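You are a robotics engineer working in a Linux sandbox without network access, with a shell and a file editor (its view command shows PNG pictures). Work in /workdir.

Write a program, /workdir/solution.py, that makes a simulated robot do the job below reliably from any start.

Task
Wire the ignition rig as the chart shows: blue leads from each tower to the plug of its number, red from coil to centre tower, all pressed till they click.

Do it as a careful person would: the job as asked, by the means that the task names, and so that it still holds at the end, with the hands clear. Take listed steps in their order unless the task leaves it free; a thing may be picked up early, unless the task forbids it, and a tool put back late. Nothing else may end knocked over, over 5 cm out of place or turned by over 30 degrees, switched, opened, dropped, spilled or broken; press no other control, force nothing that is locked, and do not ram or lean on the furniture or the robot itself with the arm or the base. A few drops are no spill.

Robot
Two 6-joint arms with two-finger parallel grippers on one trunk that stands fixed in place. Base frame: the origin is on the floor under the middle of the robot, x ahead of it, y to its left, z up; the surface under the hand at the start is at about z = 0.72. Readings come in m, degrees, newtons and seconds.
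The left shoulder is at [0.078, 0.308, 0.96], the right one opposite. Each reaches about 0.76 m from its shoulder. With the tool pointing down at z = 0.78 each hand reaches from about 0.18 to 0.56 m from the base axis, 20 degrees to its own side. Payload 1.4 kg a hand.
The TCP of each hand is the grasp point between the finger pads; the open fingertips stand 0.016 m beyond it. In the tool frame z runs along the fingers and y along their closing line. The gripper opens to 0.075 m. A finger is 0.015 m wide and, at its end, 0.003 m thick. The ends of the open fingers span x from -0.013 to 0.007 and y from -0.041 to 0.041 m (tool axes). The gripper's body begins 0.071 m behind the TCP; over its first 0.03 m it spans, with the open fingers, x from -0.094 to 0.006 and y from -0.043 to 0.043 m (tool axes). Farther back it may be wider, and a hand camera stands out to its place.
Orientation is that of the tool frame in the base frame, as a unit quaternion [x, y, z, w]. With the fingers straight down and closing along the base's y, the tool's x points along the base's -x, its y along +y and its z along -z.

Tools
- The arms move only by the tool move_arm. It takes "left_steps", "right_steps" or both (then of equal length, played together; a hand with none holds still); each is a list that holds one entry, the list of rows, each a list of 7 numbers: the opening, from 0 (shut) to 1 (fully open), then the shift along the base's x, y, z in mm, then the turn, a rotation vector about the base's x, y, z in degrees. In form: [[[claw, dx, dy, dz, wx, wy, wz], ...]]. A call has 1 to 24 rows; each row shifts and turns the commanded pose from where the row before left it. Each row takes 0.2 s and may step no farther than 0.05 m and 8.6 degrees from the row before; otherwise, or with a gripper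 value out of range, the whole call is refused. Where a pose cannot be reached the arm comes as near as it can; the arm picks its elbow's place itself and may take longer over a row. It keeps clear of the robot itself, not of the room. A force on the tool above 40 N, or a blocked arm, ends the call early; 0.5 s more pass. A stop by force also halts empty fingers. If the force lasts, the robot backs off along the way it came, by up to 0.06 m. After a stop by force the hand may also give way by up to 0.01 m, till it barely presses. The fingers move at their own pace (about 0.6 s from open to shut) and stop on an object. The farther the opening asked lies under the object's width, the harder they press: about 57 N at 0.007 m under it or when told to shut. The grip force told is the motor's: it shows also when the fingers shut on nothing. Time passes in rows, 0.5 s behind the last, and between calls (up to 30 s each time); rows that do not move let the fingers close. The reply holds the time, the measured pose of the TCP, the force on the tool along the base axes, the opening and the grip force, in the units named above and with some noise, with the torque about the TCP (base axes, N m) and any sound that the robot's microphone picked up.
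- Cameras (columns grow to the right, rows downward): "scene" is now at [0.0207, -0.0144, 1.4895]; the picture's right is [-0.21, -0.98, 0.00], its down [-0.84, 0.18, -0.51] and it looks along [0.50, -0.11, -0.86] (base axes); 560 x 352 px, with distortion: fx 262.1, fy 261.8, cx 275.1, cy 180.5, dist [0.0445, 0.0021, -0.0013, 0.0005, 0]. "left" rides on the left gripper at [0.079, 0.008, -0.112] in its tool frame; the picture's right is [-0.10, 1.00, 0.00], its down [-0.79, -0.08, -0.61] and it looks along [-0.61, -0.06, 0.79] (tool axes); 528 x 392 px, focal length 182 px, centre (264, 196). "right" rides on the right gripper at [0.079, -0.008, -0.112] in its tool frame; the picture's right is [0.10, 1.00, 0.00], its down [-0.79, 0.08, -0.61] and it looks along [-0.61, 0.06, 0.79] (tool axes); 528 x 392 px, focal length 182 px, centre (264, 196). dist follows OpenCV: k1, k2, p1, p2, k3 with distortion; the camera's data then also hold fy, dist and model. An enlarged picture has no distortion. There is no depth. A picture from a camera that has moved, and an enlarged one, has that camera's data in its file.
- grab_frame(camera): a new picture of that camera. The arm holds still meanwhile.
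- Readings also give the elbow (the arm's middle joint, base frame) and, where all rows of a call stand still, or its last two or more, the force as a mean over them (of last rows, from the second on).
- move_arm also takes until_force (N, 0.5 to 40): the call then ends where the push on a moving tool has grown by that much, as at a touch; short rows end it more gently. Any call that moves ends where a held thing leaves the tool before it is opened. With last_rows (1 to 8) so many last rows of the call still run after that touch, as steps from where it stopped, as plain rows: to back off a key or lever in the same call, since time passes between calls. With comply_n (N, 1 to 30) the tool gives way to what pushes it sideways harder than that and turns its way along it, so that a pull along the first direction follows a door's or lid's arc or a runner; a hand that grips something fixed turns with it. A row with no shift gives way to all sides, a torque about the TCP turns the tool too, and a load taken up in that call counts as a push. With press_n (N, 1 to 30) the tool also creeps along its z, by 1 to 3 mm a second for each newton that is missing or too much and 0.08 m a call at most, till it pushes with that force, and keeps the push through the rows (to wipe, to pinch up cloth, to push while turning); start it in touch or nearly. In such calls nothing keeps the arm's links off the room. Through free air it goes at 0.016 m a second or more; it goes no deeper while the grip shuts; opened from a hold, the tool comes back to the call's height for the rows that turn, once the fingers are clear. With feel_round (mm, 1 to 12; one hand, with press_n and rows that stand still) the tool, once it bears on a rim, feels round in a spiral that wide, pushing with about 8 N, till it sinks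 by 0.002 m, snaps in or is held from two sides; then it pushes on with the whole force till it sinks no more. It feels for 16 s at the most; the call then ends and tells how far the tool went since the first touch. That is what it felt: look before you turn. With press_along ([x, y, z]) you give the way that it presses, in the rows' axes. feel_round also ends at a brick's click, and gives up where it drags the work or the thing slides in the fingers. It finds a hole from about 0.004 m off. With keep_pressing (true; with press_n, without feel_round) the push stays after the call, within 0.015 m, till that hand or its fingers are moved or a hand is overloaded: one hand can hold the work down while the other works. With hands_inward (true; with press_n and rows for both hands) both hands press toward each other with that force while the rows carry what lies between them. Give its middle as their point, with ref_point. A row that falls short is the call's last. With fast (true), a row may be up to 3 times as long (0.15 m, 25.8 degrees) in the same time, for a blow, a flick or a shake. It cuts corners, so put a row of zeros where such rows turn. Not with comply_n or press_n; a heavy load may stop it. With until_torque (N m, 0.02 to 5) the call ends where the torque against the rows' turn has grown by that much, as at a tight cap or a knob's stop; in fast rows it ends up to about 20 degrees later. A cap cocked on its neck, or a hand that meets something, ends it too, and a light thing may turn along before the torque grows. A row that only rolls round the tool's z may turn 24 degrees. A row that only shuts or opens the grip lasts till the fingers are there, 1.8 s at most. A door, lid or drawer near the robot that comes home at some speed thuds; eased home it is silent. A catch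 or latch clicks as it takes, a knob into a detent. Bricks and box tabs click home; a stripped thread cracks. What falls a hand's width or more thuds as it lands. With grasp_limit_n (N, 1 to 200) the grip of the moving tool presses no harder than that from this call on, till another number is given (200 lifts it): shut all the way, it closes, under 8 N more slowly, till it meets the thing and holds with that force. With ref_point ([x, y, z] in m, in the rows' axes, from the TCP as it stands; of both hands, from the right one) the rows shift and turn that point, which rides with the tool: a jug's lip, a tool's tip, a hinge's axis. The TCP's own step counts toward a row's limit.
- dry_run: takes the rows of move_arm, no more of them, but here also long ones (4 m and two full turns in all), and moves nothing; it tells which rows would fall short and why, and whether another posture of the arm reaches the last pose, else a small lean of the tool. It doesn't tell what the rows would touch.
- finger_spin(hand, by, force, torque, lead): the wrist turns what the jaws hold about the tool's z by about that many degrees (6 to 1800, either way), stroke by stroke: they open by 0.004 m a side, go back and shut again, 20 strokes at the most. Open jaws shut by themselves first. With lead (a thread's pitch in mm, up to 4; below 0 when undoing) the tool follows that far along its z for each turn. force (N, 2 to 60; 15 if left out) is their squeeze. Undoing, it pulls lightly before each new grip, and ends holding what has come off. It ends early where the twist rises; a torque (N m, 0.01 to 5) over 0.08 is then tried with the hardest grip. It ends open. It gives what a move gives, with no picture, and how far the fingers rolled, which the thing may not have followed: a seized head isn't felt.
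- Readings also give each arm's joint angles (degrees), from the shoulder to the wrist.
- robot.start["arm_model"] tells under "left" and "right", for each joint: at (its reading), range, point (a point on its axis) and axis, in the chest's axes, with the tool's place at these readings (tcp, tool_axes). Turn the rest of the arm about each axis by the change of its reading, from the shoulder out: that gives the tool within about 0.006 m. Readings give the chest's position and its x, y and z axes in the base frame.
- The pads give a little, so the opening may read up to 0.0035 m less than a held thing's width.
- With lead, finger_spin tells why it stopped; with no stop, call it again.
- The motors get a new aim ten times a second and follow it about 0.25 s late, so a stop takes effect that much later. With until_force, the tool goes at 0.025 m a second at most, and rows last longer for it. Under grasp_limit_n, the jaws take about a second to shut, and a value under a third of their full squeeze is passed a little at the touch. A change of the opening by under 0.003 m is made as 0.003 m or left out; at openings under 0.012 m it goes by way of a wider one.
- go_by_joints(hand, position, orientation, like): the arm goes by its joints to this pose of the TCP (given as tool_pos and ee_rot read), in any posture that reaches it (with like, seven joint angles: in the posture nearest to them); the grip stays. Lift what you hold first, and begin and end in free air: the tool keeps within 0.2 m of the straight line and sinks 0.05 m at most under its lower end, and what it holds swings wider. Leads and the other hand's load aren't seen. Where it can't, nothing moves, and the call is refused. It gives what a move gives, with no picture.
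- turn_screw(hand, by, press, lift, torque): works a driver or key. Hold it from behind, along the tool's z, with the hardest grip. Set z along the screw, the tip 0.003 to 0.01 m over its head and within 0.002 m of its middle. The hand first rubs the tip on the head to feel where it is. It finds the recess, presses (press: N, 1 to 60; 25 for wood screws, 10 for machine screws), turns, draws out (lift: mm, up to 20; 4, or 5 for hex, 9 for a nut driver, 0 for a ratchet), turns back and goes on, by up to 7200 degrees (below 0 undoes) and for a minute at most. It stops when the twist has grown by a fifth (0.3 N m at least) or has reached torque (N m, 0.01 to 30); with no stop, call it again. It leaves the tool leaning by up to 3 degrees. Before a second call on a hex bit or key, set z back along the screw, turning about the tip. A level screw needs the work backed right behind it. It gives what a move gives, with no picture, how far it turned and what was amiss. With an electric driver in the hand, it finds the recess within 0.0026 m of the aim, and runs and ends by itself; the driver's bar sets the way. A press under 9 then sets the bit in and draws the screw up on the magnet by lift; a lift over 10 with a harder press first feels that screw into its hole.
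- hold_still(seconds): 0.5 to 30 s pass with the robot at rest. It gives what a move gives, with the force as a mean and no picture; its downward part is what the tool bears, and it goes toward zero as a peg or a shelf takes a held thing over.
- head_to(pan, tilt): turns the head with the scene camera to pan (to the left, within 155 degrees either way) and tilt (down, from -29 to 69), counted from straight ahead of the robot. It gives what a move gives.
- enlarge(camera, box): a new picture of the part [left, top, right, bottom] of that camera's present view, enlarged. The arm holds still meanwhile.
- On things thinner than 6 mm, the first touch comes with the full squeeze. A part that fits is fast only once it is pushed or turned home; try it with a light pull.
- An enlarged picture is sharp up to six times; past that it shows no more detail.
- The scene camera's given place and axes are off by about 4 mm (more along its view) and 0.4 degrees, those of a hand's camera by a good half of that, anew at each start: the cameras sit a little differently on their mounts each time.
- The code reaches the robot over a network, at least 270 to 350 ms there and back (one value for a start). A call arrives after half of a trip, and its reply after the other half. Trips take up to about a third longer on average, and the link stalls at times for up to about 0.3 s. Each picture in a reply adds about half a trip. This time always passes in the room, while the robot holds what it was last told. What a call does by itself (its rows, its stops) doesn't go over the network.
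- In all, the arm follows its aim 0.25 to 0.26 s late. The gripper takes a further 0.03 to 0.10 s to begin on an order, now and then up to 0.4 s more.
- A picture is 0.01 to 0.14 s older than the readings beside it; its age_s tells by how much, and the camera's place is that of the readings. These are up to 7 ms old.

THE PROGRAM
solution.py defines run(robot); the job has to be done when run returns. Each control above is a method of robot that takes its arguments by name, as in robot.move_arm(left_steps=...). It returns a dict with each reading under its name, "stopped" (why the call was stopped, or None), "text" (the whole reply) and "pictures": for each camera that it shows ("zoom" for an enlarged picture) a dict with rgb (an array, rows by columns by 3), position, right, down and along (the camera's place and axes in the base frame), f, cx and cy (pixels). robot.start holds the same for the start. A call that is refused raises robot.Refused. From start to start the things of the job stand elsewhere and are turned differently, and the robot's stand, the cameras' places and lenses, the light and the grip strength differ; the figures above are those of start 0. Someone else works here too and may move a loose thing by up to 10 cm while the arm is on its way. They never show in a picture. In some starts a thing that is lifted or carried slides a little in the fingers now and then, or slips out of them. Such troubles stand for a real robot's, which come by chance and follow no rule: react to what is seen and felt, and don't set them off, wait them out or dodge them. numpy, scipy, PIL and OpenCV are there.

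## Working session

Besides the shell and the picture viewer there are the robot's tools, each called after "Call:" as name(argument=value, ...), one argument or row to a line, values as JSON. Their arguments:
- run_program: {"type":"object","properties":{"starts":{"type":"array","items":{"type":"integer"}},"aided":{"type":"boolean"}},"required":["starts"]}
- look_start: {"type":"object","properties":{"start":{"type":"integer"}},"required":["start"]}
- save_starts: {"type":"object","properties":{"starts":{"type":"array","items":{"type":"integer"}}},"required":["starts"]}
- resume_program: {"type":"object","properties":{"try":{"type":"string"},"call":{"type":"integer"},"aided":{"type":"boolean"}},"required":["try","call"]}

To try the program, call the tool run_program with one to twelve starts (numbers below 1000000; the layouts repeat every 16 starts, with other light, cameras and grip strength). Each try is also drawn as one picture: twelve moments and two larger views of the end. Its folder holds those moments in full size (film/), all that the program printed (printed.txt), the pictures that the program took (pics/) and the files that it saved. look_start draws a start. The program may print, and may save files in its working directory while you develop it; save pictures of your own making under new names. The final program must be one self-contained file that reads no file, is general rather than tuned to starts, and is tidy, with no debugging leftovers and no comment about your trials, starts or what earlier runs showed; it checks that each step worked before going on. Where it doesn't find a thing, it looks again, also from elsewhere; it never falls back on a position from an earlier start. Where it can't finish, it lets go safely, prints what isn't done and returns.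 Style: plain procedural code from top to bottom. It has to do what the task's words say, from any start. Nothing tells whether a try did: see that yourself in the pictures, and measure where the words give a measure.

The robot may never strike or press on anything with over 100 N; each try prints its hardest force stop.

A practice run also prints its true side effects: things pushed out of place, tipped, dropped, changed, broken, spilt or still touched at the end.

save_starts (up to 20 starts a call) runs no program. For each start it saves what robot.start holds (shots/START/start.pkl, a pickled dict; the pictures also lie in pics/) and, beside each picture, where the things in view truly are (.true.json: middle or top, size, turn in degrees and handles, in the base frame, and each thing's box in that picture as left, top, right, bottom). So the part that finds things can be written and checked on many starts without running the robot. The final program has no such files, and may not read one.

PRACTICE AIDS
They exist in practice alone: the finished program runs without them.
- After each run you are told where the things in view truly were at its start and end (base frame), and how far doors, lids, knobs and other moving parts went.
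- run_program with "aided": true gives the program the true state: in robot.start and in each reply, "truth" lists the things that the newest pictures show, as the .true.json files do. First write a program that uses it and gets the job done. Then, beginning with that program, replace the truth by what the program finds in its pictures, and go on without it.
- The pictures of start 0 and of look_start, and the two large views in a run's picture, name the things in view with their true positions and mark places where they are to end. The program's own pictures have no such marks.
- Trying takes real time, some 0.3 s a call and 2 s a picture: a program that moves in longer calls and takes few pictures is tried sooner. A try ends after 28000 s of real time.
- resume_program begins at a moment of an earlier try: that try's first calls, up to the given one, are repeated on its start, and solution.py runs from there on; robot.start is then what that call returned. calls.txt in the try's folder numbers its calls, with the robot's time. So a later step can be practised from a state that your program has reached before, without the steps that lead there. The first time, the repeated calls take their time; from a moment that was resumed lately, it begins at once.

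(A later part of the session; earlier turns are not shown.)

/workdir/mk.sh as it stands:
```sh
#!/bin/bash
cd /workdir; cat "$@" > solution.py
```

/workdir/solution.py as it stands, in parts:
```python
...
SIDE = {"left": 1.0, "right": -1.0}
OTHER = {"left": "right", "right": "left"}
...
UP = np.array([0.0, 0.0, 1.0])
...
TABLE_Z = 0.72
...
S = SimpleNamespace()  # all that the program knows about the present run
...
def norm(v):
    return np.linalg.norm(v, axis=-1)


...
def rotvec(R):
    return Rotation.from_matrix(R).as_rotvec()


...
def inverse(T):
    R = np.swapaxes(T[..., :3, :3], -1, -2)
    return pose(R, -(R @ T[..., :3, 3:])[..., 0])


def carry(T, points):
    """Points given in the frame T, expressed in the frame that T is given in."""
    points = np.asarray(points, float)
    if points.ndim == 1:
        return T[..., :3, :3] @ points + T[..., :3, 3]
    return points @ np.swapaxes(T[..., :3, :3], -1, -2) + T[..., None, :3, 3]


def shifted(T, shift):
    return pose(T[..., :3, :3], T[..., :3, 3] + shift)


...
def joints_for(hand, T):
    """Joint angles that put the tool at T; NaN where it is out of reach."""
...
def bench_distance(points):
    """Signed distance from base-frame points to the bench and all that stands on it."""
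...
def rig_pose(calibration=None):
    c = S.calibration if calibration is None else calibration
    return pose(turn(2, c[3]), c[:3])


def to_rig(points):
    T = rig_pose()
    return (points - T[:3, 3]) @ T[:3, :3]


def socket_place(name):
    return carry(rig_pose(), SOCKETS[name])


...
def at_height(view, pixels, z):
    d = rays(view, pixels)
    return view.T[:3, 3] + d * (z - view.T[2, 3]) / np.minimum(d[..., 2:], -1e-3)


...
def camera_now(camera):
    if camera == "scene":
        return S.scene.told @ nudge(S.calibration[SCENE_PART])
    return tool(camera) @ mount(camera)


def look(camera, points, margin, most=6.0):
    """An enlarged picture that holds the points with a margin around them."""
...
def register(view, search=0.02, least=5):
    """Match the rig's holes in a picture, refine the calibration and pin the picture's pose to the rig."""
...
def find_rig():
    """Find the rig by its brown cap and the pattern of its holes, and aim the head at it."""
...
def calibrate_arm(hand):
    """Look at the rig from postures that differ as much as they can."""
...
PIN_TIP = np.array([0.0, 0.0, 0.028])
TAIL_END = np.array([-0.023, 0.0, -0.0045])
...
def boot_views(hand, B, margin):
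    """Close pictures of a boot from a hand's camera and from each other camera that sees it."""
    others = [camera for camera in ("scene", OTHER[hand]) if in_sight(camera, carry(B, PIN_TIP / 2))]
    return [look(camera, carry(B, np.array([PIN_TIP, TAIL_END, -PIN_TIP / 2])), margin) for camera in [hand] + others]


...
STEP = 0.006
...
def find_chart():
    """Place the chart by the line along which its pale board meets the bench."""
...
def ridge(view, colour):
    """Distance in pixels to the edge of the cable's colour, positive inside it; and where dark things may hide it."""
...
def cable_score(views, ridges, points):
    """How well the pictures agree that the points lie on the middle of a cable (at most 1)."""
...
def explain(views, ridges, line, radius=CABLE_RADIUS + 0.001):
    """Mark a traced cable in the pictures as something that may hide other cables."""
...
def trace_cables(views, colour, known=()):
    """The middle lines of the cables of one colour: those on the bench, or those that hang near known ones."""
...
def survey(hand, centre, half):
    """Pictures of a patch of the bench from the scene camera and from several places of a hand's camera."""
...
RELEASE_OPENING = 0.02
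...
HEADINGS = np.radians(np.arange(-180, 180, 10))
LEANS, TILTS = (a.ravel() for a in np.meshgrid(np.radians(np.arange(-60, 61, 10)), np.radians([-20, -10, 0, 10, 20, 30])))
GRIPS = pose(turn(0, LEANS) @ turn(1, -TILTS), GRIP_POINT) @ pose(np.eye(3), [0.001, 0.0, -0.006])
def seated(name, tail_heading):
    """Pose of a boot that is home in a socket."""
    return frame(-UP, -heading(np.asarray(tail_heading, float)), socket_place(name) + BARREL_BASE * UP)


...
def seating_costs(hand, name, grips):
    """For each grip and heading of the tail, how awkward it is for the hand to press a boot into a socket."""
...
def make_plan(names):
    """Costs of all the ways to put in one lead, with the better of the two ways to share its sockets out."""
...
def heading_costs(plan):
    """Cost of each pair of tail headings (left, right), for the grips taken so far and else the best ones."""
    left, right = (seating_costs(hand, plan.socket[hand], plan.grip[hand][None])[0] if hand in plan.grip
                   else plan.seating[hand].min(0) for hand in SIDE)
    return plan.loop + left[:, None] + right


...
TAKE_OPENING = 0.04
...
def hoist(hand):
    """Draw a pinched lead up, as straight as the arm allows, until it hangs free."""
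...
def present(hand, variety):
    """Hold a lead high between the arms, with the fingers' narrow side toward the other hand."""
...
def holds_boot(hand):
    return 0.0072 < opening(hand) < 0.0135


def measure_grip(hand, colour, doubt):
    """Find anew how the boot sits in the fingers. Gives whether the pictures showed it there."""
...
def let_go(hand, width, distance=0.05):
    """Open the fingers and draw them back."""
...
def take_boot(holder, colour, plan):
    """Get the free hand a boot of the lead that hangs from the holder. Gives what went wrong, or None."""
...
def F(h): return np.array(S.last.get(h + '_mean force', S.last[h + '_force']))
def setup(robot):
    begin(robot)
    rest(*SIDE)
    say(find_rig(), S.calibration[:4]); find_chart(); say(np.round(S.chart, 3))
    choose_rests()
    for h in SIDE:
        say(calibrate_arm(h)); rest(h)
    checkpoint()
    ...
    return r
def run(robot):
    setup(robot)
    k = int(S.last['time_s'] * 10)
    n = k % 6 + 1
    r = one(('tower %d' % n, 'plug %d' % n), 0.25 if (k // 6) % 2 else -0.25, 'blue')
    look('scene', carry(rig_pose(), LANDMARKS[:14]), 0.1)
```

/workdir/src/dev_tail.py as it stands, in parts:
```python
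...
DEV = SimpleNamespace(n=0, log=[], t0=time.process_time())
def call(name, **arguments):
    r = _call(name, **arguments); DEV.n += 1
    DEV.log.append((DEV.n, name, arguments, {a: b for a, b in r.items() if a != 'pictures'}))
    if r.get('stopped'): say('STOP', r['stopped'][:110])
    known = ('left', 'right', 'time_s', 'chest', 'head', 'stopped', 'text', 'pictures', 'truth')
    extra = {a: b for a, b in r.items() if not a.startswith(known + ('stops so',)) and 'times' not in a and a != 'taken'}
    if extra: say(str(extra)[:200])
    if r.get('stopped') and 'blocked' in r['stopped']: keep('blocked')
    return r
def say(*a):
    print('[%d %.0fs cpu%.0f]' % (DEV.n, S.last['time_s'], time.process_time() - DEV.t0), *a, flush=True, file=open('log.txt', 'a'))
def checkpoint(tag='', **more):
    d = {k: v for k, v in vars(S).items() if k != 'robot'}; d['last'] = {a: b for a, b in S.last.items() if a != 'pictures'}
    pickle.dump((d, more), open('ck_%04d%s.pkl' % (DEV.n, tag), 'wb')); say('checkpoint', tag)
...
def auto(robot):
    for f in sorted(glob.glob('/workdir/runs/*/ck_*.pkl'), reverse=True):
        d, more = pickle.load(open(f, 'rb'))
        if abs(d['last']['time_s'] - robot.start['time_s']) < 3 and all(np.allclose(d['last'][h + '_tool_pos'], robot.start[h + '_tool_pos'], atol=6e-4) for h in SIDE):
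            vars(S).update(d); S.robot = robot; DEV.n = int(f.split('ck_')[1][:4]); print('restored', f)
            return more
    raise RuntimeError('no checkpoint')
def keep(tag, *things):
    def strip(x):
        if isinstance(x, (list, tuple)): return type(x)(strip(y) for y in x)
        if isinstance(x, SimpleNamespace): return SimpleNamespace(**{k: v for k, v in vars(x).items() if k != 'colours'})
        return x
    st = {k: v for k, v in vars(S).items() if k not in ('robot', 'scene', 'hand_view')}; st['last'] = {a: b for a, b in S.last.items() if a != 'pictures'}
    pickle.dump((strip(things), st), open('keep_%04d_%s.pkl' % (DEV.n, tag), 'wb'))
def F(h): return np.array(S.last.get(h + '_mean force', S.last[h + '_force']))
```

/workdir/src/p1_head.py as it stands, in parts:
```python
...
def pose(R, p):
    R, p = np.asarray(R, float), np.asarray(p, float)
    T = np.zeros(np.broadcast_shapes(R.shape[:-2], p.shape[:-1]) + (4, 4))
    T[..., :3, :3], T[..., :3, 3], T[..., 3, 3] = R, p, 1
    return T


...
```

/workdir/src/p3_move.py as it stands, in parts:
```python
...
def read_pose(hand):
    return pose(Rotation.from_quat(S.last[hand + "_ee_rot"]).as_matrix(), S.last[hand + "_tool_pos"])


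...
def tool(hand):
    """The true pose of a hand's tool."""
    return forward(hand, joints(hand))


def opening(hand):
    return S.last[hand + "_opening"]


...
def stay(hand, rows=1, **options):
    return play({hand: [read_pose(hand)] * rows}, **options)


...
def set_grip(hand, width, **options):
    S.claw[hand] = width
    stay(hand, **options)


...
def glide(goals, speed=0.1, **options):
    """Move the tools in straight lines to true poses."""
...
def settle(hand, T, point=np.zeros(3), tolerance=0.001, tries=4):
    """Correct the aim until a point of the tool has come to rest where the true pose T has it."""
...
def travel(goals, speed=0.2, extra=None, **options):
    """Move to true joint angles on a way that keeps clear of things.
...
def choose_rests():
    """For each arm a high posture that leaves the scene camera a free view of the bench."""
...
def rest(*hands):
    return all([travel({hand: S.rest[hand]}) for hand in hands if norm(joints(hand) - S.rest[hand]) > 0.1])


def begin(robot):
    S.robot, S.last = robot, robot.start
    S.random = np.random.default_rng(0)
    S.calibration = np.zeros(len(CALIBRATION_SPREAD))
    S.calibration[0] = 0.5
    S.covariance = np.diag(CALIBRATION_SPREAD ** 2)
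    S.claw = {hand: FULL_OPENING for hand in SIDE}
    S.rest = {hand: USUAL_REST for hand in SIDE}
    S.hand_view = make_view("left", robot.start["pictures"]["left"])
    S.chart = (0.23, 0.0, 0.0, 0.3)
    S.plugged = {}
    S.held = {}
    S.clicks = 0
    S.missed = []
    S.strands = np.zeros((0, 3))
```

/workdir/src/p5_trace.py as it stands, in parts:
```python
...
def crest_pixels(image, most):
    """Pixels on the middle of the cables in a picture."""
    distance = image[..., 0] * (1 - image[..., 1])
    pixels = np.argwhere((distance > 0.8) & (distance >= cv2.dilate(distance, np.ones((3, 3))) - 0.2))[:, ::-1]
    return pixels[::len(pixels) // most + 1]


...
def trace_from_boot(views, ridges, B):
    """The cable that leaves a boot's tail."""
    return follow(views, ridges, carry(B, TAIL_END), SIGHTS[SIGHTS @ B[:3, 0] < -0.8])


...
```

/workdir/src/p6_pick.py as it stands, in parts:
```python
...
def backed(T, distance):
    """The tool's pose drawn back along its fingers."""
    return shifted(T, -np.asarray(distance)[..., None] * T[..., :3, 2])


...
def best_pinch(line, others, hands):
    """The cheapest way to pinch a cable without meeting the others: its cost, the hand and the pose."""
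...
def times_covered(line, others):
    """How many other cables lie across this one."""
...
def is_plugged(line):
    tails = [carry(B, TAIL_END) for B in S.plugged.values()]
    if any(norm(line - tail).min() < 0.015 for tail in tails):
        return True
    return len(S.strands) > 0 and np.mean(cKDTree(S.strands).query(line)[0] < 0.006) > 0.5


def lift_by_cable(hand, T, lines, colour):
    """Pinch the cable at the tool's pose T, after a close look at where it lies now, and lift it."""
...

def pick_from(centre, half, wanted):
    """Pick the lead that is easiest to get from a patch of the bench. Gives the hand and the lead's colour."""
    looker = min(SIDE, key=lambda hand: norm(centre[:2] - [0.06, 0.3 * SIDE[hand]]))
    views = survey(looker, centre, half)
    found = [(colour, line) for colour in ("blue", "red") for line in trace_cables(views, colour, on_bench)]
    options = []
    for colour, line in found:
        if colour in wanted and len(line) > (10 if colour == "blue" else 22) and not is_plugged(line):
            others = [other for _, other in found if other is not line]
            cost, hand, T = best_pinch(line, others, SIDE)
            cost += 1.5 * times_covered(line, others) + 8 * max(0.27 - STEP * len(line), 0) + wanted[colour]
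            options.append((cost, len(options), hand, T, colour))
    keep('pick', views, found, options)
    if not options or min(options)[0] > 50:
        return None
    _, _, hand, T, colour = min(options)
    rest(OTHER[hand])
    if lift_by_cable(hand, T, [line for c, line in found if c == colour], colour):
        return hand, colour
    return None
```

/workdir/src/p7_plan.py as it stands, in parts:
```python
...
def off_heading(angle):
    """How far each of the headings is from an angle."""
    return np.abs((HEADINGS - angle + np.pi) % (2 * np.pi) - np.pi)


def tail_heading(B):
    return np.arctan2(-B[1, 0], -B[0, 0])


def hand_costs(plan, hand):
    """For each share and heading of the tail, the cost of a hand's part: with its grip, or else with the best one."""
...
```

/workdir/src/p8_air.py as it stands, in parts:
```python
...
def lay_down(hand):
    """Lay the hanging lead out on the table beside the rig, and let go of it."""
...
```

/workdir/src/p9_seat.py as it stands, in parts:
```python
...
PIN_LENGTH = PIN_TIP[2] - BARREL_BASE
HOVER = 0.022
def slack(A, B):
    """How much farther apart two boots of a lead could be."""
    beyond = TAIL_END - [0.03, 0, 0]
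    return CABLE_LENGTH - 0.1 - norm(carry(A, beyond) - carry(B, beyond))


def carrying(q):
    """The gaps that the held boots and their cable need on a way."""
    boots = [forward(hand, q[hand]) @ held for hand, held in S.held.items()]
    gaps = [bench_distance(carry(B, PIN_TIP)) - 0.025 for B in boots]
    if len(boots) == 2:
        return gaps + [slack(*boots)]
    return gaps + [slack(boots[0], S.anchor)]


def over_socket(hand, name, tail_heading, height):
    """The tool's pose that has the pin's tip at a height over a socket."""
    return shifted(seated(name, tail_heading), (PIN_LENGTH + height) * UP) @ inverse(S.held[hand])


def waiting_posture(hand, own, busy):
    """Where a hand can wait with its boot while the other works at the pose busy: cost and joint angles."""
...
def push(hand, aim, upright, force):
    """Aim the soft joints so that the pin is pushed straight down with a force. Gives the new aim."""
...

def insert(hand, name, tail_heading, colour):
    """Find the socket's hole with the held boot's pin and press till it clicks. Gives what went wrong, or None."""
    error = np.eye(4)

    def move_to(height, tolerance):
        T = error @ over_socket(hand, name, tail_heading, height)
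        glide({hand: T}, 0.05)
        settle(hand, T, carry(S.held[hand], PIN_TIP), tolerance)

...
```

```bash
cd /workdir && python3 - <<'EOF'
p=open('src/p9_seat.py').read()
p=p.replace("def over_socket(hand, name, tail_heading, height):","def over_socket(hand, name, angle, height):").replace("shifted(seated(name, tail_heading), (PIN","shifted(seated(name, angle), (PIN")
p=p.replace('''    return gaps + [slack(boots[0], S.anchor)]
''','''    return gaps + [slack(boots[0], list(S.plugged.values())[-1])]
''')
a=p.index('def insert')
p=p[:a]+'''def pin_height(hand):
    return carry(read_pose(hand) @ S.held[hand], PIN_TIP)[2]


def pull_out(hand):
    """Draw the held boot straight out of its socket. Gives whether it came."""
    aim, start, force = read_pose(hand), pin_height(hand), 4
    upright = aim[:3, :3]
    for _ in range(16):
        before = pin_height(hand)
        aim = push(hand, aim, upright, -force)
        say('   pull', force, round(1000 * (pin_height(hand) - start), 1), F(hand), opening(hand))
        if pin_height(hand) > start + PIN_LENGTH + 0.004 or not holds_boot(hand):
            break
        force = min(force + 4, 36) if pin_height(hand) < before + 0.003 else max(force - 4, 6)
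    push(hand, aim, upright, 0)
    return holds_boot(hand) and pin_height(hand) > start + PIN_LENGTH


def aim_error(hand, name):
    """The small move that makes up for how far the hand's camera finds itself off its place over a socket."""
    view = look(hand, socket_place(name), 0.07)
    ok = register(view, 0.04, 2)
    keep('hover', view, name)
    error = camera_now(hand) @ inverse(view.T) if ok else np.eye(4)
    say('   hover', name, ok, ((carry(error, socket_place(name)) - socket_place(name)) * 1000).round(1))
    return error


def insert(hand, name, angle, colour):
    """Find the socket's hole with the held boot's pin and press till it clicks. Gives whether it did."""
    error = np.eye(4)

    def move_to(height, tolerance):
        T = error @ over_socket(hand, name, angle, height)
        glide({hand: T}, 0.05)
        settle(hand, T, carry(S.held[hand], PIN_TIP), tolerance)

    def tip():
        return carry(inverse(error) @ tool(hand) @ S.held[hand], PIN_TIP) - socket_place(name)

    for attempt in range(3):
        move_to(HOVER, 0.002)
        if not holds_boot(hand) or not measure_grip(hand, colour, 0.002):
            return False
        move_to(HOVER - 0.008, 0.002)
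        error = aim_error(hand, name)
        move_to(0.004, 0.0006)
        keep('low', boot_views(hand, tool(hand) @ S.held[hand], 0.012), tool(hand) @ S.held[hand])
        if norm(tip() - 0.004 * UP) > 0.006:
            say('   off', (tip() * 1000).round(1))
            continue
        upright, clicks = read_pose(hand)[:3, :3], S.clicks
        say('   tip', (tip() * 1000).round(1))
        stay(hand, 12, press_along=[0, 0, -1], press_n=9, feel_round=4 + attempt)
        say('   felt', (tip() * 1000).round(1), F(hand))
        if tip()[2] > -0.0055:
            continue
        aim = read_pose(hand)
        for force in (6, 10, 14, 14, 18, 18, 22, 22, 26, 30, 34):
            if S.clicks == clicks and holds_boot(hand):
                aim = push(hand, aim, upright, force)
                say('   push', force, (tip() * 1000).round(1), F(hand))
        push(hand, aim, upright, 0)
        say('   eased', (tip() * 1000).round(1), F(hand))
        if S.clicks > clicks:
            return True
        pull_out(hand)
    move_to(HOVER + 0.02, 0.005)
    return False


def seat_boot(plan):
    """Press in one of the held boots; the other hand, if it holds one too, waits nearby."""
    cost = heading_costs(plan)
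    k, *angles = np.unravel_index(cost.argmin(), cost.shape)
    share, angles = plan.shares[k], dict(zip(SIDE, HEADINGS[angles]))
    hover = {hand: over_socket(hand, share[hand], angles[hand], HOVER) for hand in S.held}
    hand, goals = next(iter(S.held)), {}
    if len(S.held) == 2:
        waits = {hand: waiting_posture(hand, hover[hand], hover[OTHER[hand]]) for hand in SIDE}
        hand = max(SIDE, key=lambda hand: waits[hand][0])
        goals[OTHER[hand]] = waits[OTHER[hand]][1]
        say('waits', {h: round(w[0], 1) for h, w in waits.items()})
    name = share[hand]
    goals[hand] = joints_for(hand, shifted(hover[hand], 0.015 * UP))
    say('seat', hand, share, {h: np.degrees(t).round() for h, t in angles.items()}, 'cost %.1f' % cost.min(), np.degrees(rotvec(S.held[hand][:3, :3].T)).round())
    if cost.min() > 25:
        worse = max(S.held, key=lambda hand: hand_costs(plan, hand)[k].min())
        plan.failed[share[worse]] *= 0.3
        let_go(worse, TAKE_OPENING)
    elif (all(q is not None and not np.isnan(q).any() for q in goals.values())
          and travel(goals, 0.12, carrying) and insert(hand, name, angles[hand], plan.colour)):
        S.plugged[name] = seated(name, angles[hand])
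        let_go(hand, RELEASE_OPENING)
        rest(hand)
    else:
        say('seat failed')
        plan.failed[name] += 4 + 5 * (off_heading(angles[hand]) < 0.4)


def unplug(name, colour):
    """Take a seated boot by its tail and draw it out again."""
    B = S.plugged.pop(name)
    k = off_heading(tail_heading(B)).argmin()
    costs = {hand: seating_costs(hand, name, GRIPS)[:, k] + TILTS ** 2 + S.random.uniform(0, 0.5, len(GRIPS)) for hand in SIDE}
    hand = min(SIDE, key=lambda hand: costs[hand].min())
    grip = GRIPS[costs[hand].argmin()]
    rest(OTHER[hand])
    S.claw[hand] = RELEASE_OPENING
    if travel({hand: joints_for(hand, backed(B @ grip, 0.04))}):
        settle(hand, backed(B @ grip, 0.04), tolerance=0.002)
        B = aim_error(hand, name) @ B
        glide({hand: B @ grip}, 0.04)
        settle(hand, B @ grip)
        set_grip(hand, 0.0)
        S.held[hand] = inverse(tool(hand)) @ B
        if holds_boot(hand) and pull_out(hand) and measure_grip(hand, colour, 0.003):
            return
        let_go(hand, RELEASE_OPENING)
    S.plugged[name] = seated(name, tail_heading(B))
'''
open('src/p9_seat.py','w').write(p)

open('src/p9_wire.py','w').write('''

# ---------------------------------------------------------------- the job

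JOBS = [(("tower %d" % n, "plug %d" % n), "blue") for n in (1, 2, 5, 6, 3, 4)] + [(("coil", "centre tower"), "red")]
PATCH = np.array([0.2, 0.15])


def colour_at(name):
    return "red" if name in ("coil", "centre tower") else "blue"


def patch_to_search(colour, searched):
    """The middle of the patch where the scene camera sees the most loose cable and the least has been searched."""
    rest(*SIDE)
    view = look("scene", carry(rig_pose(), [[x, y, TABLE_Z] for x in (-0.2, 0.35) for y in (-0.4, 0.45)]), 0.0)
    image = ridge(view, colour)
    for line in S.plugged_lines:
        explain([view], [image], line, 0.008)
    seen = at_height(view, crest_pixels(image, 2000), TABLE_Z + 0.01)
    seen = to_rig(seen[bench_distance(seen) > -0.02])[:, :2]
    centres = np.array([(x, y) for x in np.arange(-0.04, 0.2, 0.03) for y in np.arange(-0.26, 0.29, 0.03)])
    amount = np.exp(-(((seen - centres[:, None]) / (0.8 * PATCH)) ** 4).sum(-1)).sum(1) + 30 * np.abs(centres[:, 1])
    for place in searched:
        amount = amount * (1 - 0.5 * np.exp(-(norm(centres - to_rig(place)[:2]) / 0.15) ** 2))
    return carry(rig_pose(), np.r_[centres[amount.argmax()], TABLE_Z + 0.005])


def fetch(colour):
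    """Pick a loose lead up by its cable. Gives the hand that holds it, or None."""
    searched = []
    for _ in range(8):
        searched.append(patch_to_search(colour, searched))
        hand = pick_from(searched[-1], PATCH, colour)
        say('pick', to_rig(searched[-1]), hand)
        if hand:
            return hand
    return None


def inspect():
    """Trace the plugged cables from their boots. Gives the sockets from which no cable is seen to leave."""
    hand = max(SIDE, key=lambda hand: SIDE[hand] * rig_pose()[1, 3])
    rest(OTHER[hand])
    views = survey(hand, carry(rig_pose(), [0.02, 0.0, 0.79]), [0.2, 0.2])
    ridges = {colour: [ridge(view, colour) for view in views] for colour in ("blue", "red")}
    S.plugged_lines, bare = [], []
    for name, B in S.plugged.items():
        options = seated(name, tail_heading(B) + np.radians(np.arange(-30, 31, 5)))
        stubs = carry(options, TAIL_END - np.outer([0.002, 0.005, 0.008], [1, 0, 0]))
        B = S.plugged[name] = options[cable_score(views, ridges[colour_at(name)], stubs).mean(1).argmax()]
        S.plugged_lines.append(trace_from_boot(views, ridges[colour_at(name)], B))
        if len(S.plugged_lines[-1]) < 5:
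            bare.append(name)
    S.strands = np.vstack([np.zeros((0, 3))] + S.plugged_lines)
    keep('rig', views)
    say('inspect', [6 * len(l) - 6 for l in S.plugged_lines], bare)
    return bare


def wire(names, colour):
    """Put in one lead, starting afresh from whatever state a mishap leaves. Gives whether it is in."""
    plan = make_plan(names, colour)
    for _ in range(30):
        for hand in [hand for hand in S.held if not holds_boot(hand)]:
            say('lost', hand, opening(hand))
            let_go(hand, TAKE_OPENING)
        home = [name for name in names if name in S.plugged]
        checkpoint(names=names)
        if len(home) == 2:
            return True
        if len(home) + len(S.held) == 2:
            seat_boot(plan)
        elif home:
            unplug(home[0], colour)
        else:
            holder = next(iter(S.held), None) or fetch(colour)
            if holder is None:
                break
            if tool(holder)[2, 3] < 1.05:
                rest(OTHER[holder])
                hoist(holder)
                present(holder, -S.held[holder][:3, 0] if holder in S.held else np.zeros(3))
            trouble = take_boot(holder, plan)
            say('take', trouble)
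            if trouble == "lost":
                let_go(holder, TAKE_OPENING)
            elif trouble:
                lay_down(holder)
    return False


def set_up(robot):
    begin(robot)
    rest(*SIDE)
    if not find_rig():
        return False
    find_chart()
    choose_rests()
    calibrated = []
    for hand in SIDE:
        calibrated.append(calibrate_arm(hand) or calibrate_arm(hand))
        rest(hand)
    say('set up', calibrated, S.calibration[:4], np.round(S.chart, 3))
    return all(calibrated)
''')
p=open('src/p3_move.py').read()
p=p.replace("    S.strands = np.zeros((0, 3))\n","    S.plugged_lines = []\n    S.strands = np.zeros((0, 3))\n")
open('src/p3_move.py','w').write(p)

p=open('src/p6_pick.py').read()
a=p.index('def pick_from')
p=p[:a]+'''def pick_from(centre, half, colour):
    """Pick the lead that is easiest to get from a patch of the bench. Gives the hand that holds it, or None."""
    looker = min(SIDE, key=lambda hand: norm(centre[:2] - [0.06, 0.3 * SIDE[hand]]))
    views = survey(looker, centre, half)
    found = {kind: trace_cables(views, kind, on_bench) for kind in ("blue", "red")}
    options = []
    for line in found[colour]:
        if len(line) > (10 if colour == "blue" else 22) and not is_plugged(line):
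            others = [other for other in found["blue"] + found["red"] if other is not line]
            cost, hand, T = best_pinch(line, others, SIDE)
            options.append((cost + 1.5 * times_covered(line, others) + 8 * max(0.27 - STEP * len(line), 0), len(options), hand, T))
    keep('pick', views, found, options)
    say('options', [round(o[0], 1) for o in options])
    if not options or min(options)[0] > 50:
        return None
    _, _, hand, T = min(options)
    rest(OTHER[hand])
    return hand if lift_by_cable(hand, T, found[colour], colour) else None
'''
open('src/p6_pick.py','w').write(p)
p=open('src/dev_tail.py').read()
p=p[:p.index('def setup(robot)')]
open('src/dev_tail.py','w').write(p)
open('src/e12.py','w').write('''def run(robot):
    if robot.start['time_s'] > 1: auto(robot)
    else: set_up(robot)
    k = int(S.calibration[5] * 1e7) % 7
    for names, colour in JOBS[k:k + 1]:
        say('JOB', names)
        ok = wire(names, colour)
        print(names, ok, int(S.last['time_s']))
        inspect()
    rest(*SIDE)
''')
EOF
sed -n 1,12p src/dev_tail.py >/dev/null; ./mk.sh src/p[1-9]_*.py src/dev_tail.py src/e12.py && python3 -m pyflakes solution.py 2>/dev/null | head; python3 -c "import solution"
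```

```text
Traceback (most recent call last):
  File "<stdin>", line 264, in <module>
ValueError: substring not found
cat: src/e12.py: No such file or directory
```

```bash
cd /workdir && cat > src/e12.py <<'EOF'
def run(robot):
    if robot.start['time_s'] > 1: auto(robot)
    else: set_up(robot)
    k = int(S.calibration[5] * 1e7) % 7
    for names, colour in JOBS[k:k + 1]:
        say('JOB', names)
        ok = wire(names, colour)
        print(names, ok, int(S.last['time_s']))
        inspect()
    rest(*SIDE)
EOF
sed -i 's/for _ in range(30):\n        for hand in \[/X/' src/p9_wire.py; python3 - <<'EOF'
p=open('/workdir/src/p9_wire.py').read()
p=p.replace("for _ in range(30):\n        for hand in [","for _ in range(TRIES):\n        for hand in [").replace("PATCH = np","TRIES = 30\nPATCH = np")
open('/workdir/src/p9_wire.py','w').write(p)
EOF
echo "TRIES = 9" >> src/e12.py; ./mk.sh src/p[1-9]_*.py src/dev_tail.py src/e12.py && python3 -c "import solution"
```

```text
(no output)
```

Call:
run_program(
  starts=[0,1,3,4,6,8],
)

```text
start 0: the program ran to its end; ended at 800 s after 414 calls; force stops 1, the hardest at 42 N; side effects: none; picture: runs/020_start0/film.png
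truly, at the start (base frame, m): blue ignition lead middle [0.459, 0.083, 0.751]; black boot middle [0.393, 0.079, 0.731], turned -73.0 degrees; black boot middle [0.549, 0.088, 0.727], turned -96.0 degrees; blue ignition lead middle [0.484, 0.154, 0.73]; black boot middle [0.384, 0.166, 0.728], turned 104.0 degrees; black boot middle [0.573, 0.143, 0.728], turned 17.0 degrees; blue ignition lead middle [0.533, 0.12, 0.747]; black boot middle [0.404, 0.13, 0.738], turned -51.0 degrees; black boot middle [0.674, 0.146, 0.73], turned 87.0 degrees; blue ignition lead middle [0.564, -0.359, 0.736]; black boot middle [0.403, -0.362, 0.728], turned -56.0 degrees; black boot middle [0.687, -0.31, 0.728], turned 87.0 degrees; blue ignition lead middle [0.527, -0.369, 0.736]; black boot middle [0.468, -0.448, 0.729], turned -61.0 degrees; black boot middle [0.587, -0.297, 0.729], turned 138.0 degrees; blue ignition lead middle [0.534, -0.38, 0.732]
truly, at the end (base frame, m): blue ignition lead middle [0.457, 0.09, 0.741]; black boot middle [0.392, 0.082, 0.727], turned 127.0 degrees; black boot middle [0.549, 0.088, 0.728], turned -100.0 degrees; blue ignition lead middle [0.474, -0.227, 0.823]; black boot middle [0.506, -0.256, 0.792], turned -122.0 degrees; black boot middle [0.468, -0.155, 0.829], turned -108.0 degrees; blue ignition lead middle [0.523, 0.125, 0.751]; black boot middle [0.397, 0.142, 0.735], turned -53.0 degrees; black boot middle [0.665, 0.135, 0.731], turned 88.0 degrees; blue ignition lead middle [0.564, -0.359, 0.736]; black boot middle [0.403, -0.362, 0.728], turned -56.0 degrees; black boot middle [0.687, -0.31, 0.728], turned 87.0 degrees; blue ignition lead middle [0.527, -0.369, 0.736]; black boot middle [0.468, -0.448, 0.729], turned -61.0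 degrees; black boot middle [0.587, -0.297, 0.729], turned 138.0 degrees; blue ignition lead middle [0.534, -0.38, 0.732]
('tower 1', 'plug 1') True 770

start 1: the program ran to its end; ended at 482 s after 248 calls; force stops 1, the hardest at 44 N; side effects: none; picture: runs/020_start1/film.png
truly, at the start (base frame, m): blue ignition lead middle [0.426, 0.066, 0.738]; black boot middle [0.273, 0.055, 0.746], turned -90.0 degrees; black boot middle [0.579, 0.055, 0.746], turned 90.0 degrees; blue ignition lead middle [0.515, 0.145, 0.74]; black boot middle [0.364, 0.112, 0.728], turned -160.0 degrees; black boot middle [0.633, 0.112, 0.728], turned 65.0 degrees; blue ignition lead middle [0.483, 0.061, 0.731]; black boot middle [0.387, 0.044, 0.729], turned -121.0 degrees; black boot middle [0.53, 0.014, 0.73], turned 45.0 degrees; blue ignition lead middle [0.496, -0.284, 0.725]; black boot middle [0.353, -0.352, 0.728], turned 9.0 degrees; black boot middle [0.601, -0.253, 0.728], turned -84.0 degrees; blue ignition lead middle [0.427, -0.456, 0.734]; black boot middle [0.309, -0.43, 0.728], turned -61.0 degrees; blue ignition lead middle [0.395, -0.35, 0.729]; black boot middle [0.253, -0.434, 0.728], turned -49.0 degrees
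truly, at the end (base frame, m): blue ignition lead middle [0.426, 0.066, 0.738]; black boot middle [0.273, 0.055, 0.746], turned -90.0 degrees; black boot middle [0.579, 0.055, 0.746], turned 90.0 degrees; blue ignition lead middle [0.47, -0.097, 0.823]; black boot middle [0.381, -0.177, 0.829], turned -121.0 degrees; black boot middle [0.456, -0.008, 0.793], turned -62.0 degrees; blue ignition lead middle [0.483, 0.061, 0.731]; black boot middle [0.386, 0.044, 0.729], turned -128.0 degrees; black boot middle [0.53, 0.014, 0.73], turned 45.0 degrees; blue ignition lead middle [0.496, -0.284, 0.725]; black boot middle [0.353, -0.352, 0.728], turned 9.0 degrees; black boot middle [0.601, -0.253, 0.728], turned -84.0 degrees; blue ignition lead middle [0.427, -0.456, 0.734]; black boot middle [0.309, -0.43, 0.728], turned -61.0 degrees; black boot middle [0.503, -0.376, 0.727], turned -62.0 degrees; blue ignition lead middle [0.395, -0.35, 0.729]
('tower 4', 'plug 4') True 459

start 3: the program ran to its end; ended at 1065 s after 486 calls; force stops 16, the hardest at 50 N; side effects: none; picture: runs/020_start3/film.png
truly, at the start (base frame, m): blue ignition lead middle [0.494, 0.113, 0.735]; black boot middle [0.358, 0.077, 0.728], turned -146.0 degrees; black boot middle [0.63, 0.076, 0.74], turned 24.0 degrees; blue ignition lead middle [0.407, 0.159, 0.735]; black boot middle [0.32, 0.146, 0.728], turned 58.0 degrees; black boot middle [0.507, 0.142, 0.728], turned 76.0 degrees; blue ignition lead middle [0.624, 0.065, 0.733]; black boot middle [0.586, -0.01, 0.727], turned 163.0 degrees; black boot middle [0.687, 0.193, 0.728], turned -89.0 degrees; blue ignition lead middle [0.452, -0.287, 0.727]; black boot middle [0.374, -0.286, 0.74],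 turned 90.0 degrees; black boot middle [0.546, -0.244, 0.729], turned -26.0 degrees; blue ignition lead middle [0.375, -0.345, 0.742]; black boot middle [0.312, -0.446, 0.729], turned 169.0 degrees; black boot middle [0.5, -0.321, 0.728], turned 164.0 degrees; blue ignition lead middle [0.302, -0.437, 0.733]
truly, at the end (base frame, m): blue ignition lead middle [0.494, 0.113, 0.735]; black boot middle [0.358, 0.077, 0.728], turned -141.0 degrees; black boot middle [0.63, 0.076, 0.74], turned 24.0 degrees; blue ignition lead middle [0.406, 0.159, 0.736]; black boot middle [0.32, 0.146, 0.728], turned -172.0 degrees; black boot middle [0.507, 0.142, 0.728], turned 72.0 degrees; blue ignition lead middle [0.624, 0.065, 0.733]; black boot middle [0.586, -0.01, 0.727], turned 164.0 degrees; black boot middle [0.687, 0.193, 0.728], turned -89.0 degrees; blue ignition lead middle [0.452, -0.287, 0.727]; black boot middle [0.374, -0.286, 0.74], turned 90.0 degrees; black boot middle [0.546, -0.244, 0.729], turned -26.0 degrees; blue ignition lead middle [0.375, -0.345, 0.742]; black boot middle [0.312, -0.446, 0.729], turned 169.0 degrees; black boot middle [0.5, -0.321, 0.728], turned 164.0 degrees; blue ignition lead middle [0.302, -0.437, 0.733]
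('coil', 'centre tower') True 1041

start 4: the program ran to its end; ended at 546 s after 310 calls; force stops 1, the hardest at 55 N; side effects: blue lead a is still touched; blue lead b does not stay where it was left; picture: runs/020_start4/film.png
truly, at the start (base frame, m): blue ignition lead middle [0.286, 0.362, 0.736]; black boot middle [0.238, 0.328, 0.728], turned 99.0 degrees; black boot middle [0.324, 0.452, 0.728], turned -143.0 degrees; blue ignition lead middle [0.456, 0.395, 0.752]; black boot middle [0.347, 0.394, 0.728], turned 42.0 degrees; black boot middle [0.442, 0.382, 0.732], turned 32.0 degrees; blue ignition lead middle [0.256, 0.479, 0.727]; black boot middle [0.19, 0.334, 0.73], turned -44.0 degrees; black boot middle [0.316, 0.621, 0.735], turned -23.0 degrees; blue ignition lead middle [0.613, 0.167, 0.725]; black boot middle [0.53, 0.028, 0.729], turned 121.0 degrees; black boot middle [0.65, 0.277, 0.728], turned -23.0 degrees; blue ignition lead middle [0.581, 0.093, 0.726]; black boot middle [0.551, -0.015, 0.728], turned -169.0 degrees; black boot middle [0.617, 0.225, 0.729], turned -120.0 degrees; blue ignition lead middle [0.675, 0.017, 0.718]
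truly, at the end (base frame, m): blue ignition lead middle [0.286, 0.362, 0.736]; black boot middle [0.238, 0.328, 0.728], turned 99.0 degrees; black boot middle [0.324, 0.452, 0.728], turned -143.0 degrees; blue ignition lead middle [0.289, 0.526, 1.033]; black boot middle [0.28, 0.469, 1.097], turned -55.0 degrees; black boot middle [0.219, 0.583, 0.95], turned 32.0 degrees; blue ignition lead middle [0.256, 0.479, 0.727]; black boot middle [0.19, 0.334, 0.73], turned -44.0 degrees; black boot middle [0.316, 0.621, 0.735], turned -23.0 degrees; blue ignition lead middle [0.613, 0.167, 0.725]; black boot middle [0.53, 0.028, 0.729], turned 121.0 degrees; black boot middle [0.65, 0.277, 0.728], turned -23.0 degrees; blue ignition lead middle [0.581, 0.093, 0.726]; black boot middle [0.551, -0.015, 0.728], turned -169.0 degrees; black boot middle [0.617, 0.225, 0.729], turned -120.0 degrees; blue ignition lead middle [0.675, 0.017, 0.718]
('tower 5', 'plug 5') False 529

start 6: the program ran to its end; ended at 593 s after 315 calls; force stops 3, the hardest at 41 N; side effects: none; picture: runs/020_start6/film.png
truly, at the start (base frame, m): blue ignition lead middle [0.558, 0.054, 0.73]; black boot middle [0.455, 0.026, 0.728], turned 131.0 degrees; black boot middle [0.602, 0.051, 0.728], turned 89.0 degrees; blue ignition lead middle [0.64, 0.103, 0.739]; black boot middle [0.486, 0.076, 0.732], turned -65.0 degrees; black boot middle [0.758, 0.175, 0.73], turned 123.0 degrees; blue ignition lead middle [0.585, 0.104, 0.735]; black boot middle [0.451, 0.101, 0.728], turned 90.0 degrees; black boot middle [0.728, 0.09, 0.729], turned 14.0 degrees; blue ignition lead middle [0.539, -0.439, 0.742]; black boot middle [0.484, -0.443, 0.727], turned -142.0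 degrees; black boot middle [0.604, -0.384, 0.727], turned -38.0 degrees; blue ignition lead middle [0.626, -0.376, 0.739]; black boot middle [0.466, -0.393, 0.728], turned -28.0 degrees; black boot middle [0.734, -0.384, 0.728], turned 56.0 degrees; blue ignition lead middle [0.649, -0.441, 0.732]
truly, at the end (base frame, m): blue ignition lead middle [0.558, 0.055, 0.731]; black boot middle [0.455, 0.026, 0.728], turned -166.0 degrees; black boot middle [0.602, 0.051, 0.728], turned 89.0 degrees; blue ignition lead middle [0.641, 0.105, 0.738]; black boot middle [0.486, 0.08, 0.73], turned -62.0 degrees; black boot middle [0.76, 0.175, 0.73], turned 99.0 degrees; blue ignition lead middle [0.396, -0.096, 0.786]; black boot middle [0.435, -0.155, 0.828], turned 31.0 degrees; black boot middle [0.468, -0.064, 0.792], turned 110.0 degrees; blue ignition lead middle [0.539, -0.439, 0.742]; black boot middle [0.484, -0.443, 0.727], turned -142.0 degrees; black boot middle [0.604, -0.384, 0.727], turned -38.0 degrees; blue ignition lead middle [0.626, -0.376, 0.739]; black boot middle [0.466, -0.393, 0.728], turned -28.0 degrees; black boot middle [0.734, -0.384, 0.728], turned 56.0 degrees; blue ignition lead middle [0.649, -0.441, 0.732]
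('tower 5', 'plug 5') True 570

start 8: the program ran to its end; ended at 1041 s after 544 calls; force stops 8, the hardest at 45 N; side effects: none; picture: runs/020_start8/film.png
truly, at the start (base frame, m): blue ignition lead middle [0.477, 0.15, 0.736]; black boot middle [0.399, 0.115, 0.728], turned 168.0 degrees; black boot middle [0.557, 0.152, 0.728], turned 57.0 degrees; blue ignition lead middle [0.573, 0.189, 0.736]; black boot middle [0.413, 0.162, 0.728], turned 11.0 degrees; black boot middle [0.686, 0.164, 0.728], turned -145.0 degrees; blue ignition lead middle [0.535, 0.196, 0.738]; black boot middle [0.396, 0.157, 0.736], turned 4.0 degrees; black boot middle [0.663, 0.24, 0.73], turned 116.0 degrees; blue ignition lead middle [0.541, -0.295, 0.75]; black boot middle [0.454, -0.351, 0.728], turned -16.0 degrees; black boot middle [0.556, -0.273, 0.727], turned 12.0 degrees; blue ignition lead middle [0.554, -0.308, 0.736]; black boot middle [0.439, -0.302, 0.731], turned 114.0 degrees; black boot middle [0.695, -0.321, 0.735], turned 38.0 degrees; blue ignition lead middle [0.495, -0.38, 0.723]
truly, at the end (base frame, m): blue ignition lead middle [0.425, 0.142, 0.755]; black boot middle [0.375, 0.204, 0.728], turned 100.0 degrees; black boot middle [0.445, 0.068, 0.765], turned 87.0 degrees; blue ignition lead middle [0.478, -0.007, 0.839]; black boot middle [0.43, -0.119, 0.829], turned -42.0 degrees; black boot middle [0.5, 0.032, 0.793], turned -176.0 degrees; blue ignition lead middle [0.525, 0.203, 0.732]; black boot middle [0.385, 0.164, 0.731], turned 2.0 degrees; black boot middle [0.66, 0.241, 0.731], turned 121.0 degrees; blue ignition lead middle [0.541, -0.295, 0.75]; black boot middle [0.454, -0.351, 0.728], turned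 -16.0 degrees; black boot middle [0.556, -0.273, 0.727], turned 12.0 degrees; blue ignition lead middle [0.554, -0.308, 0.736]; black boot middle [0.439, -0.302, 0.731], turned 114.0 degrees; black boot middle [0.695, -0.321, 0.735], turned 38.0 degrees; blue ignition lead middle [0.495, -0.38, 0.723]
('tower 4', 'plug 4') False 1013
```

```bash
cd /workdir; cat > lg.sh <<'EOF'
#!/bin/bash
# lg.sh run start [pattern to drop]
grep -v -E "${3:-   boot |checkpoint|   follow|   grip|'heard'|'felt}" /workdir/runs/$1_start$2/log.txt | sed 's/ cpu[0-9]*\]/]/; s/  */ /g' | cut -c1-150
EOF
chmod +x lg.sh; ./lg.sh 020 1; tail -1 runs/020_start*/log.txt | grep cpu | cut -c1-30
```

```text
./lg.sh: line 3: unexpected EOF while looking for matching `''
tail: option used in invalid context -- 1
```

```bash
cd /workdir && cat > lg.sh <<'EOF'
#!/bin/bash
D='   boot |checkpoint|   follow|   grip|heard'
grep -v -E "${3:-$D}" /workdir/runs/$1_start$2/log.txt | sed 's/ cpu[0-9]*\]/]/; s/  */ /g' | cut -c1-150
EOF
./lg.sh 020 1; for s in 0 1 3 4 6 8; do tail -n1 runs/020_start$s/log.txt | cut -c1-30; done
```

```text
[51 132s] set up [True, True] [ 0.38 -0.1381 -0.001 -0.0129] [ 0.276 -0.048 0.009 0.228]
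[51 132s] JOB ('tower 4', 'plug 4')
[62 151s] options [np.float64(1.6), np.float64(1.5), np.float64(2.9), np.float64(2.6), np.float64(2.9)]
[74 170s] pick [0.0803 0.2195 0.7249] left
[83 192s] scan [(np.float64(0.82), 306), (np.float64(0.6), 294)] 
[83 192s] take cost 7.0 True [-10. -30. 3.]
[92 217s] scan [(np.float64(0.85), 294), (np.float64(0.84), 300)] 
[92 217s] take cost 0.1 False [ 0. -10. 0.]
[110 243s] closed 0.01
[111 243s] plan cost 1.3 1.3
[114 252s] take None
[121 265s] scan [(np.float64(0.71), 288)] 
[121 265s] take cost 2.1 False [60. 9. 5.]
[134 289s] closed 0.0108
[136 289s] plan cost 2.7 1.5
[136 289s] take None
[136 289s] waits {'left': np.float64(0.4), 'right': np.float64(0.5)}
[136 289s] seat right {'left': 'plug 4', 'right': 'tower 4'} {'left': np.float64(0.0), 'right': np.float64(-50.0)} cost 2.7 [ -2. -11. 2.]
[148 306s] hover tower 4 True [-0.4 2.7 -0.9]
[156 312s] tip [ 1. -0.7 3.4]
[157 327s] STOP stopped in row 12 (right hand): it sank and bears again, or is held from two sides; the commanded pose is now 
[157 327s] {'the right tool went since the first touch': [-0.0005, -0.0026, -0.0099]}
[157 327s] felt [ 0.3 -2.4 -13.8] [-0.48 -0.84 8.92]
[158 329s] push 6 [ -0. -2.1 -14.3] [-4.67 -2.62 5.74]
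[159 331s] push 10 [ -0.1 -3.3 -15.5] [-1.21 -1.1 13.67]
[160 333s] push 14 [ -0.2 -3.9 -18.7] [ 1.16 0.28 12.95]
[161 335s] eased [ 0.3 -2.9 -18. ] [-3.36 -1.36 5.09]
[164 341s] seat left {'left': 'plug 4', 'right': 'tower 4'} {'left': np.float64(0.0), 'right': np.float64(-50.0)} cost 2.7 [59. 10. 6.]
[172 347s] hover plug 4 False [0. 0. 0.]
[174 347s] off [-0.2 -1. 21.2]
[177 347s] hover plug 4 False [0. 0. 0.]
[179 347s] off [-0.4 -0.3 21.8]
[182 347s] hover plug 4 False [0. 0. 0.]
[184 347s] off [-0.9 1.1 23.2]
[184 347s] seat failed
[184 347s] seat left {'left': 'plug 4', 'right': 'tower 4'} {'left': np.float64(30.0), 'right': np.float64(-50.0)} cost 7.3 [57. 19. 18.]
[193 366s] hover plug 4 False [0. 0. 0.]
[200 372s] tip [ 0.9 -0.6 4.8]
[201 387s] STOP stopped in row 12 (left hand): it sank and bears again, or is held from two sides; the commanded pose is now t
[201 387s] {'the left tool went since the first touch': [-0.0013, 0.0077, -0.0052]}
[201 387s] felt [-1.4 6.1 -3.1] [ 0.39 2.97 10.04]
[210 396s] hover plug 4 False [0. 0. 0.]
[214 398s] tip [-0.3 -0. 4.3]
[215 412s] STOP stopped in row 12 (left hand): it sank and bears again, or is held from two sides; the commanded pose is now t
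[215 412s] {'the left tool went since the first touch': [-0.003, 0.0054, -0.0051]}
[215 412s] felt [-1.5 1.5 -5. ] [0.1 5.69 9.82]
[223 419s] hover plug 4 False [0. 0. 0.]
[230 425s] tip [-1.2 1.1 1.5]
[231 444s] {'the left tool went since the first touch': [0.0018, 0.0031, -0.0078]}
[231 444s] felt [ -1.4 -1. -11.6] [-2.3 3.79 10.14]
[232 447s] push 6 [ -1.4 0.5 -16.6] [ 0.3 13.5 21.77]
[233 449s] push 10 [ -2.9 1.7 -23.2] [-3.16 14.07 28.67]
[234 450s] STOP stopped in row 4 (left hand): the force on the tool passed its limit at 44 N (the readings are from after the 
[234 450s] push 14 [ -0.6 0.5 -18.5] [-3.4 4.6 8.4]
[235 452s] eased [ -1.1 0.1 -17.5] [-4.15 4.52 9.01]
[247 476s] inspect [294, 294] []
[412 790s cpu71] inspect [18, 
[247 476s cpu27] inspect [294,
[485 1059s cpu80] inspect [252
[310 546s cpu34] {'heard': 'po
[314 587s cpu40] inspect [294,
[543 1035s cpu58] inspect [306
```

```bash
cd /workdir && python3 - <<'EOF'
p=open('src/dev_tail.py').read()
p=p.replace("""def say(*a):
    print('[%d %.0fs cpu%.0f]' % (DEV.n, S.last['time_s'], time.process_time() - DEV.t0), *a, flush=True, file=open('log.txt', 'a'))""",
"""def say(*a):
    import re
    t = re.sub(r'np\\.\\w+\\(([^)]*)\\)', r'\\1', ' '.join(str(x) for x in a)).replace("'", '')
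    print('[%d %.0fs cpu%.0f]' % (DEV.n, S.last['time_s'], time.process_time() - DEV.t0), t, flush=True, file=open('log.txt', 'a'))""")
p=p.replace("say('STOP', r['stopped'][:110])","say('STOP', r['stopped'].split('hand)')[-1][:70])")
open('src/dev_tail.py','w').write(p)
EOF
cat > lg.sh <<'EOF'
#!/bin/bash
D='   boot |checkpoint|   follow|   grip|heard|first touch'
grep -v -E "${3:-$D}" /workdir/runs/$1_start$2/log.txt | sed -E 's/ cpu[0-9]*\]/]/; s/ +/ /g; s/np.float64\(([^)]*)\)/\1/g; s/stopped in row [0-9]+ \([a-z]+ hand\)//; s/; the commanded pose.*//' | tr -d "'" | cut -c1-130
EOF
./lg.sh 020 0 '   boot |checkpoint|   follow|first touch'
```

```text
[56 154s] set up [True, True] [ 0.4208 -0.132 -0.0028 0.0082] [0.284 0.002 0.073 0.23 ]
[56 154s] JOB (tower 1, plug 1)
[66 168s] options [1.8, 0.1, 3.0]
[76 187s] pick [0.0501 0.2496 0.725 ] left
[86 212s] scan [(0.58, 198)] 
[86 212s] take cost 3.6 False [-59. 18. -10.]
[109 246s] closed 0.0
[118 262s] scan [(0.63, 156)] 
[118 262s] take cost 3.2 False [-59. 18. -10.]
[138 294s] closed 0.0
[147 309s] scan [(0.6, 162)] 
[147 309s] take cost 3.3 False [-59. 18. -10.]
[165 341s] closed 0.0079
[168 341s] grip right [ 0.07 0.09 -0.13] [-1.9 1.3 2. ] [ -4. -10. -3.]
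[177 358s] scan [(0.7, 162)] 
[177 358s] take cost 207.4
[186 383s] scan [(0.84, 246)] 
[186 383s] take cost 0.0 False [ 0. -10. 0.]
[202 414s] closed 0.0104
[205 414s] grip right [0.59 0.56 0.43] [ 0.2 -0.6 -0.4] [-2. 1. 1.]
[205 414s] plan cost 0.6 0.7
[208 422s] take None
[215 434s] scan [(0.72, 300)] 
[215 434s] take cost 2.1 False [ 49. -28. -13.]
[234 467s] closed 0.0
[245 491s] scan [(0.78, 252)] 
[245 491s] take cost 4.0 False [59. 18. 10.]
[263 519s] closed 0.0047
[272 534s] scan [(0.77, 282)] 
[272 534s] take cost 2.6 False [60. 0. 0.]
[291 565s] closed 0.0
[300 582s] scan [(0.79, 300)] 
[300 582s] take cost 2.0 False [ 59. -18. -10.]
[321 616s] closed 0.0112
[323 616s] grip left [0.62 0.57] [-1.1 -4.2 8.8] [ 0. -4. 1.]
[323 616s] plan cost 1.5 1.1
[323 616s] take None
[323 616s] waits {left: 0.2, right: 0.2}
[323 616s] seat left {left: tower 1, right: plug 1} {left: -20.0, right: -30.0} cost 1.5 [ 58. -15. -13.]
[332 629s] grip left [0.68 0.64 0.64] [-1.2 -1.5 2.4] [-1. 2. -2.]
[335 632s] hover tower 1 True [-0.6 -2.2 1.1]
[343 638s] tip [ 1.9 -1.8 6.2]
[344 658s] felt [-1.8 -2.4 -5.4] [0.64 2.4 9.98]
[352 664s] grip left [0.67 0.64 0.68] [-1.5 -0.7 0. ] [ 2. 1. -1.]
[355 667s] hover tower 1 True [-1.3 -2.7 1.8]
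[363 673s] tip [-0.5 1.3 0.3]
[364 693s] felt [ -3.1 -3. -17.1] [0.22 3.81 9.87]
[365 695s] push 6 [ -4. -2.4 -20.9] [ 2.58 11.38 19.68]
[366 697s] push 10 [ -6.1 -1.1 -25.4] [ 1.59 13.56 26.94]
[367 699s] push 14 [ -8.2 0.3 -32.9] [ 2.42 13.24 29.67]
[368 701s] push 14 [ -8.6 -0.4 -34.6] [ 4.88 13.56 35.32]
[369 703s] STOP : the force on the tool passed its limit at 42 N (the readings are from after the 
[369 703s] push 18 [ -1.8 -3.2 -19.1] [ 0. 6.2 10.7]
[370 706s] push 18 [ -6.9 0.1 -29.5] [ 4.51 5.65 26.23]
[371 708s] {heard: snap}
[371 708s] push 22 [ -8.2 1.2 -38.1] [ 7.88 3.82 33.57]
[372 710s] eased [ -3.6 -4.9 -23.1] [-0.48 11.74 16.35]
[376 720s] seat right {left: tower 1, right: plug 1} {left: -20.0, right: -30.0} cost 0.4 [ 2. -11. -1.]
[380 724s] grip right [0.66] [ 0.7 1.3 -2.1] [1. 1. 1.]
[384 728s] hover plug 1 False [0. 0. 0.]
[388 731s] tip [-0.3 0. 4.2]
[389 745s] STOP : it sank and bears again, or is held from two sides
[389 745s] felt [-2.6 2.1 -8.1] [-0.15 -0.65 9.87]
[390 747s] push 6 [-3.3 1.9 -9.3] [-7.31 -1.05 5.14]
[391 749s] push 10 [ -3.2 2.2 -10.3] [ 0.09 -0.33 9.98]
[392 751s] push 14 [ -3.6 1.2 -11.5] [-0.95 -0.28 15.67]
[393 753s] push 14 [ -3.5 0.5 -12. ] [ 2.03 -0.09 17.8 ]
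[394 755s] push 18 [ -4.2 -0.2 -13.8] [ 2.39 0.4 22.21]
[395 756s] push 18 [ -3.9 -0.6 -13.9] [ 1.77 0.04 22.79]
[396 758s] push 22 [ -4.8 -1.1 -16.1] [-0.49 0.51 24.01]
[397 760s] push 22 [ -5.3 -1.6 -17.3] [ 2.62 1.24 25.73]
[398 762s] {heard: snap}
[398 762s] push 26 [ -5.5 -1.7 -21.2] [ 2.72 1. 26.66]
[399 764s] eased [ -1.9 -0.4 -16.6] [4.89 0.78 7.85]
[412 790s] inspect [18, 24] [tower 1]
```

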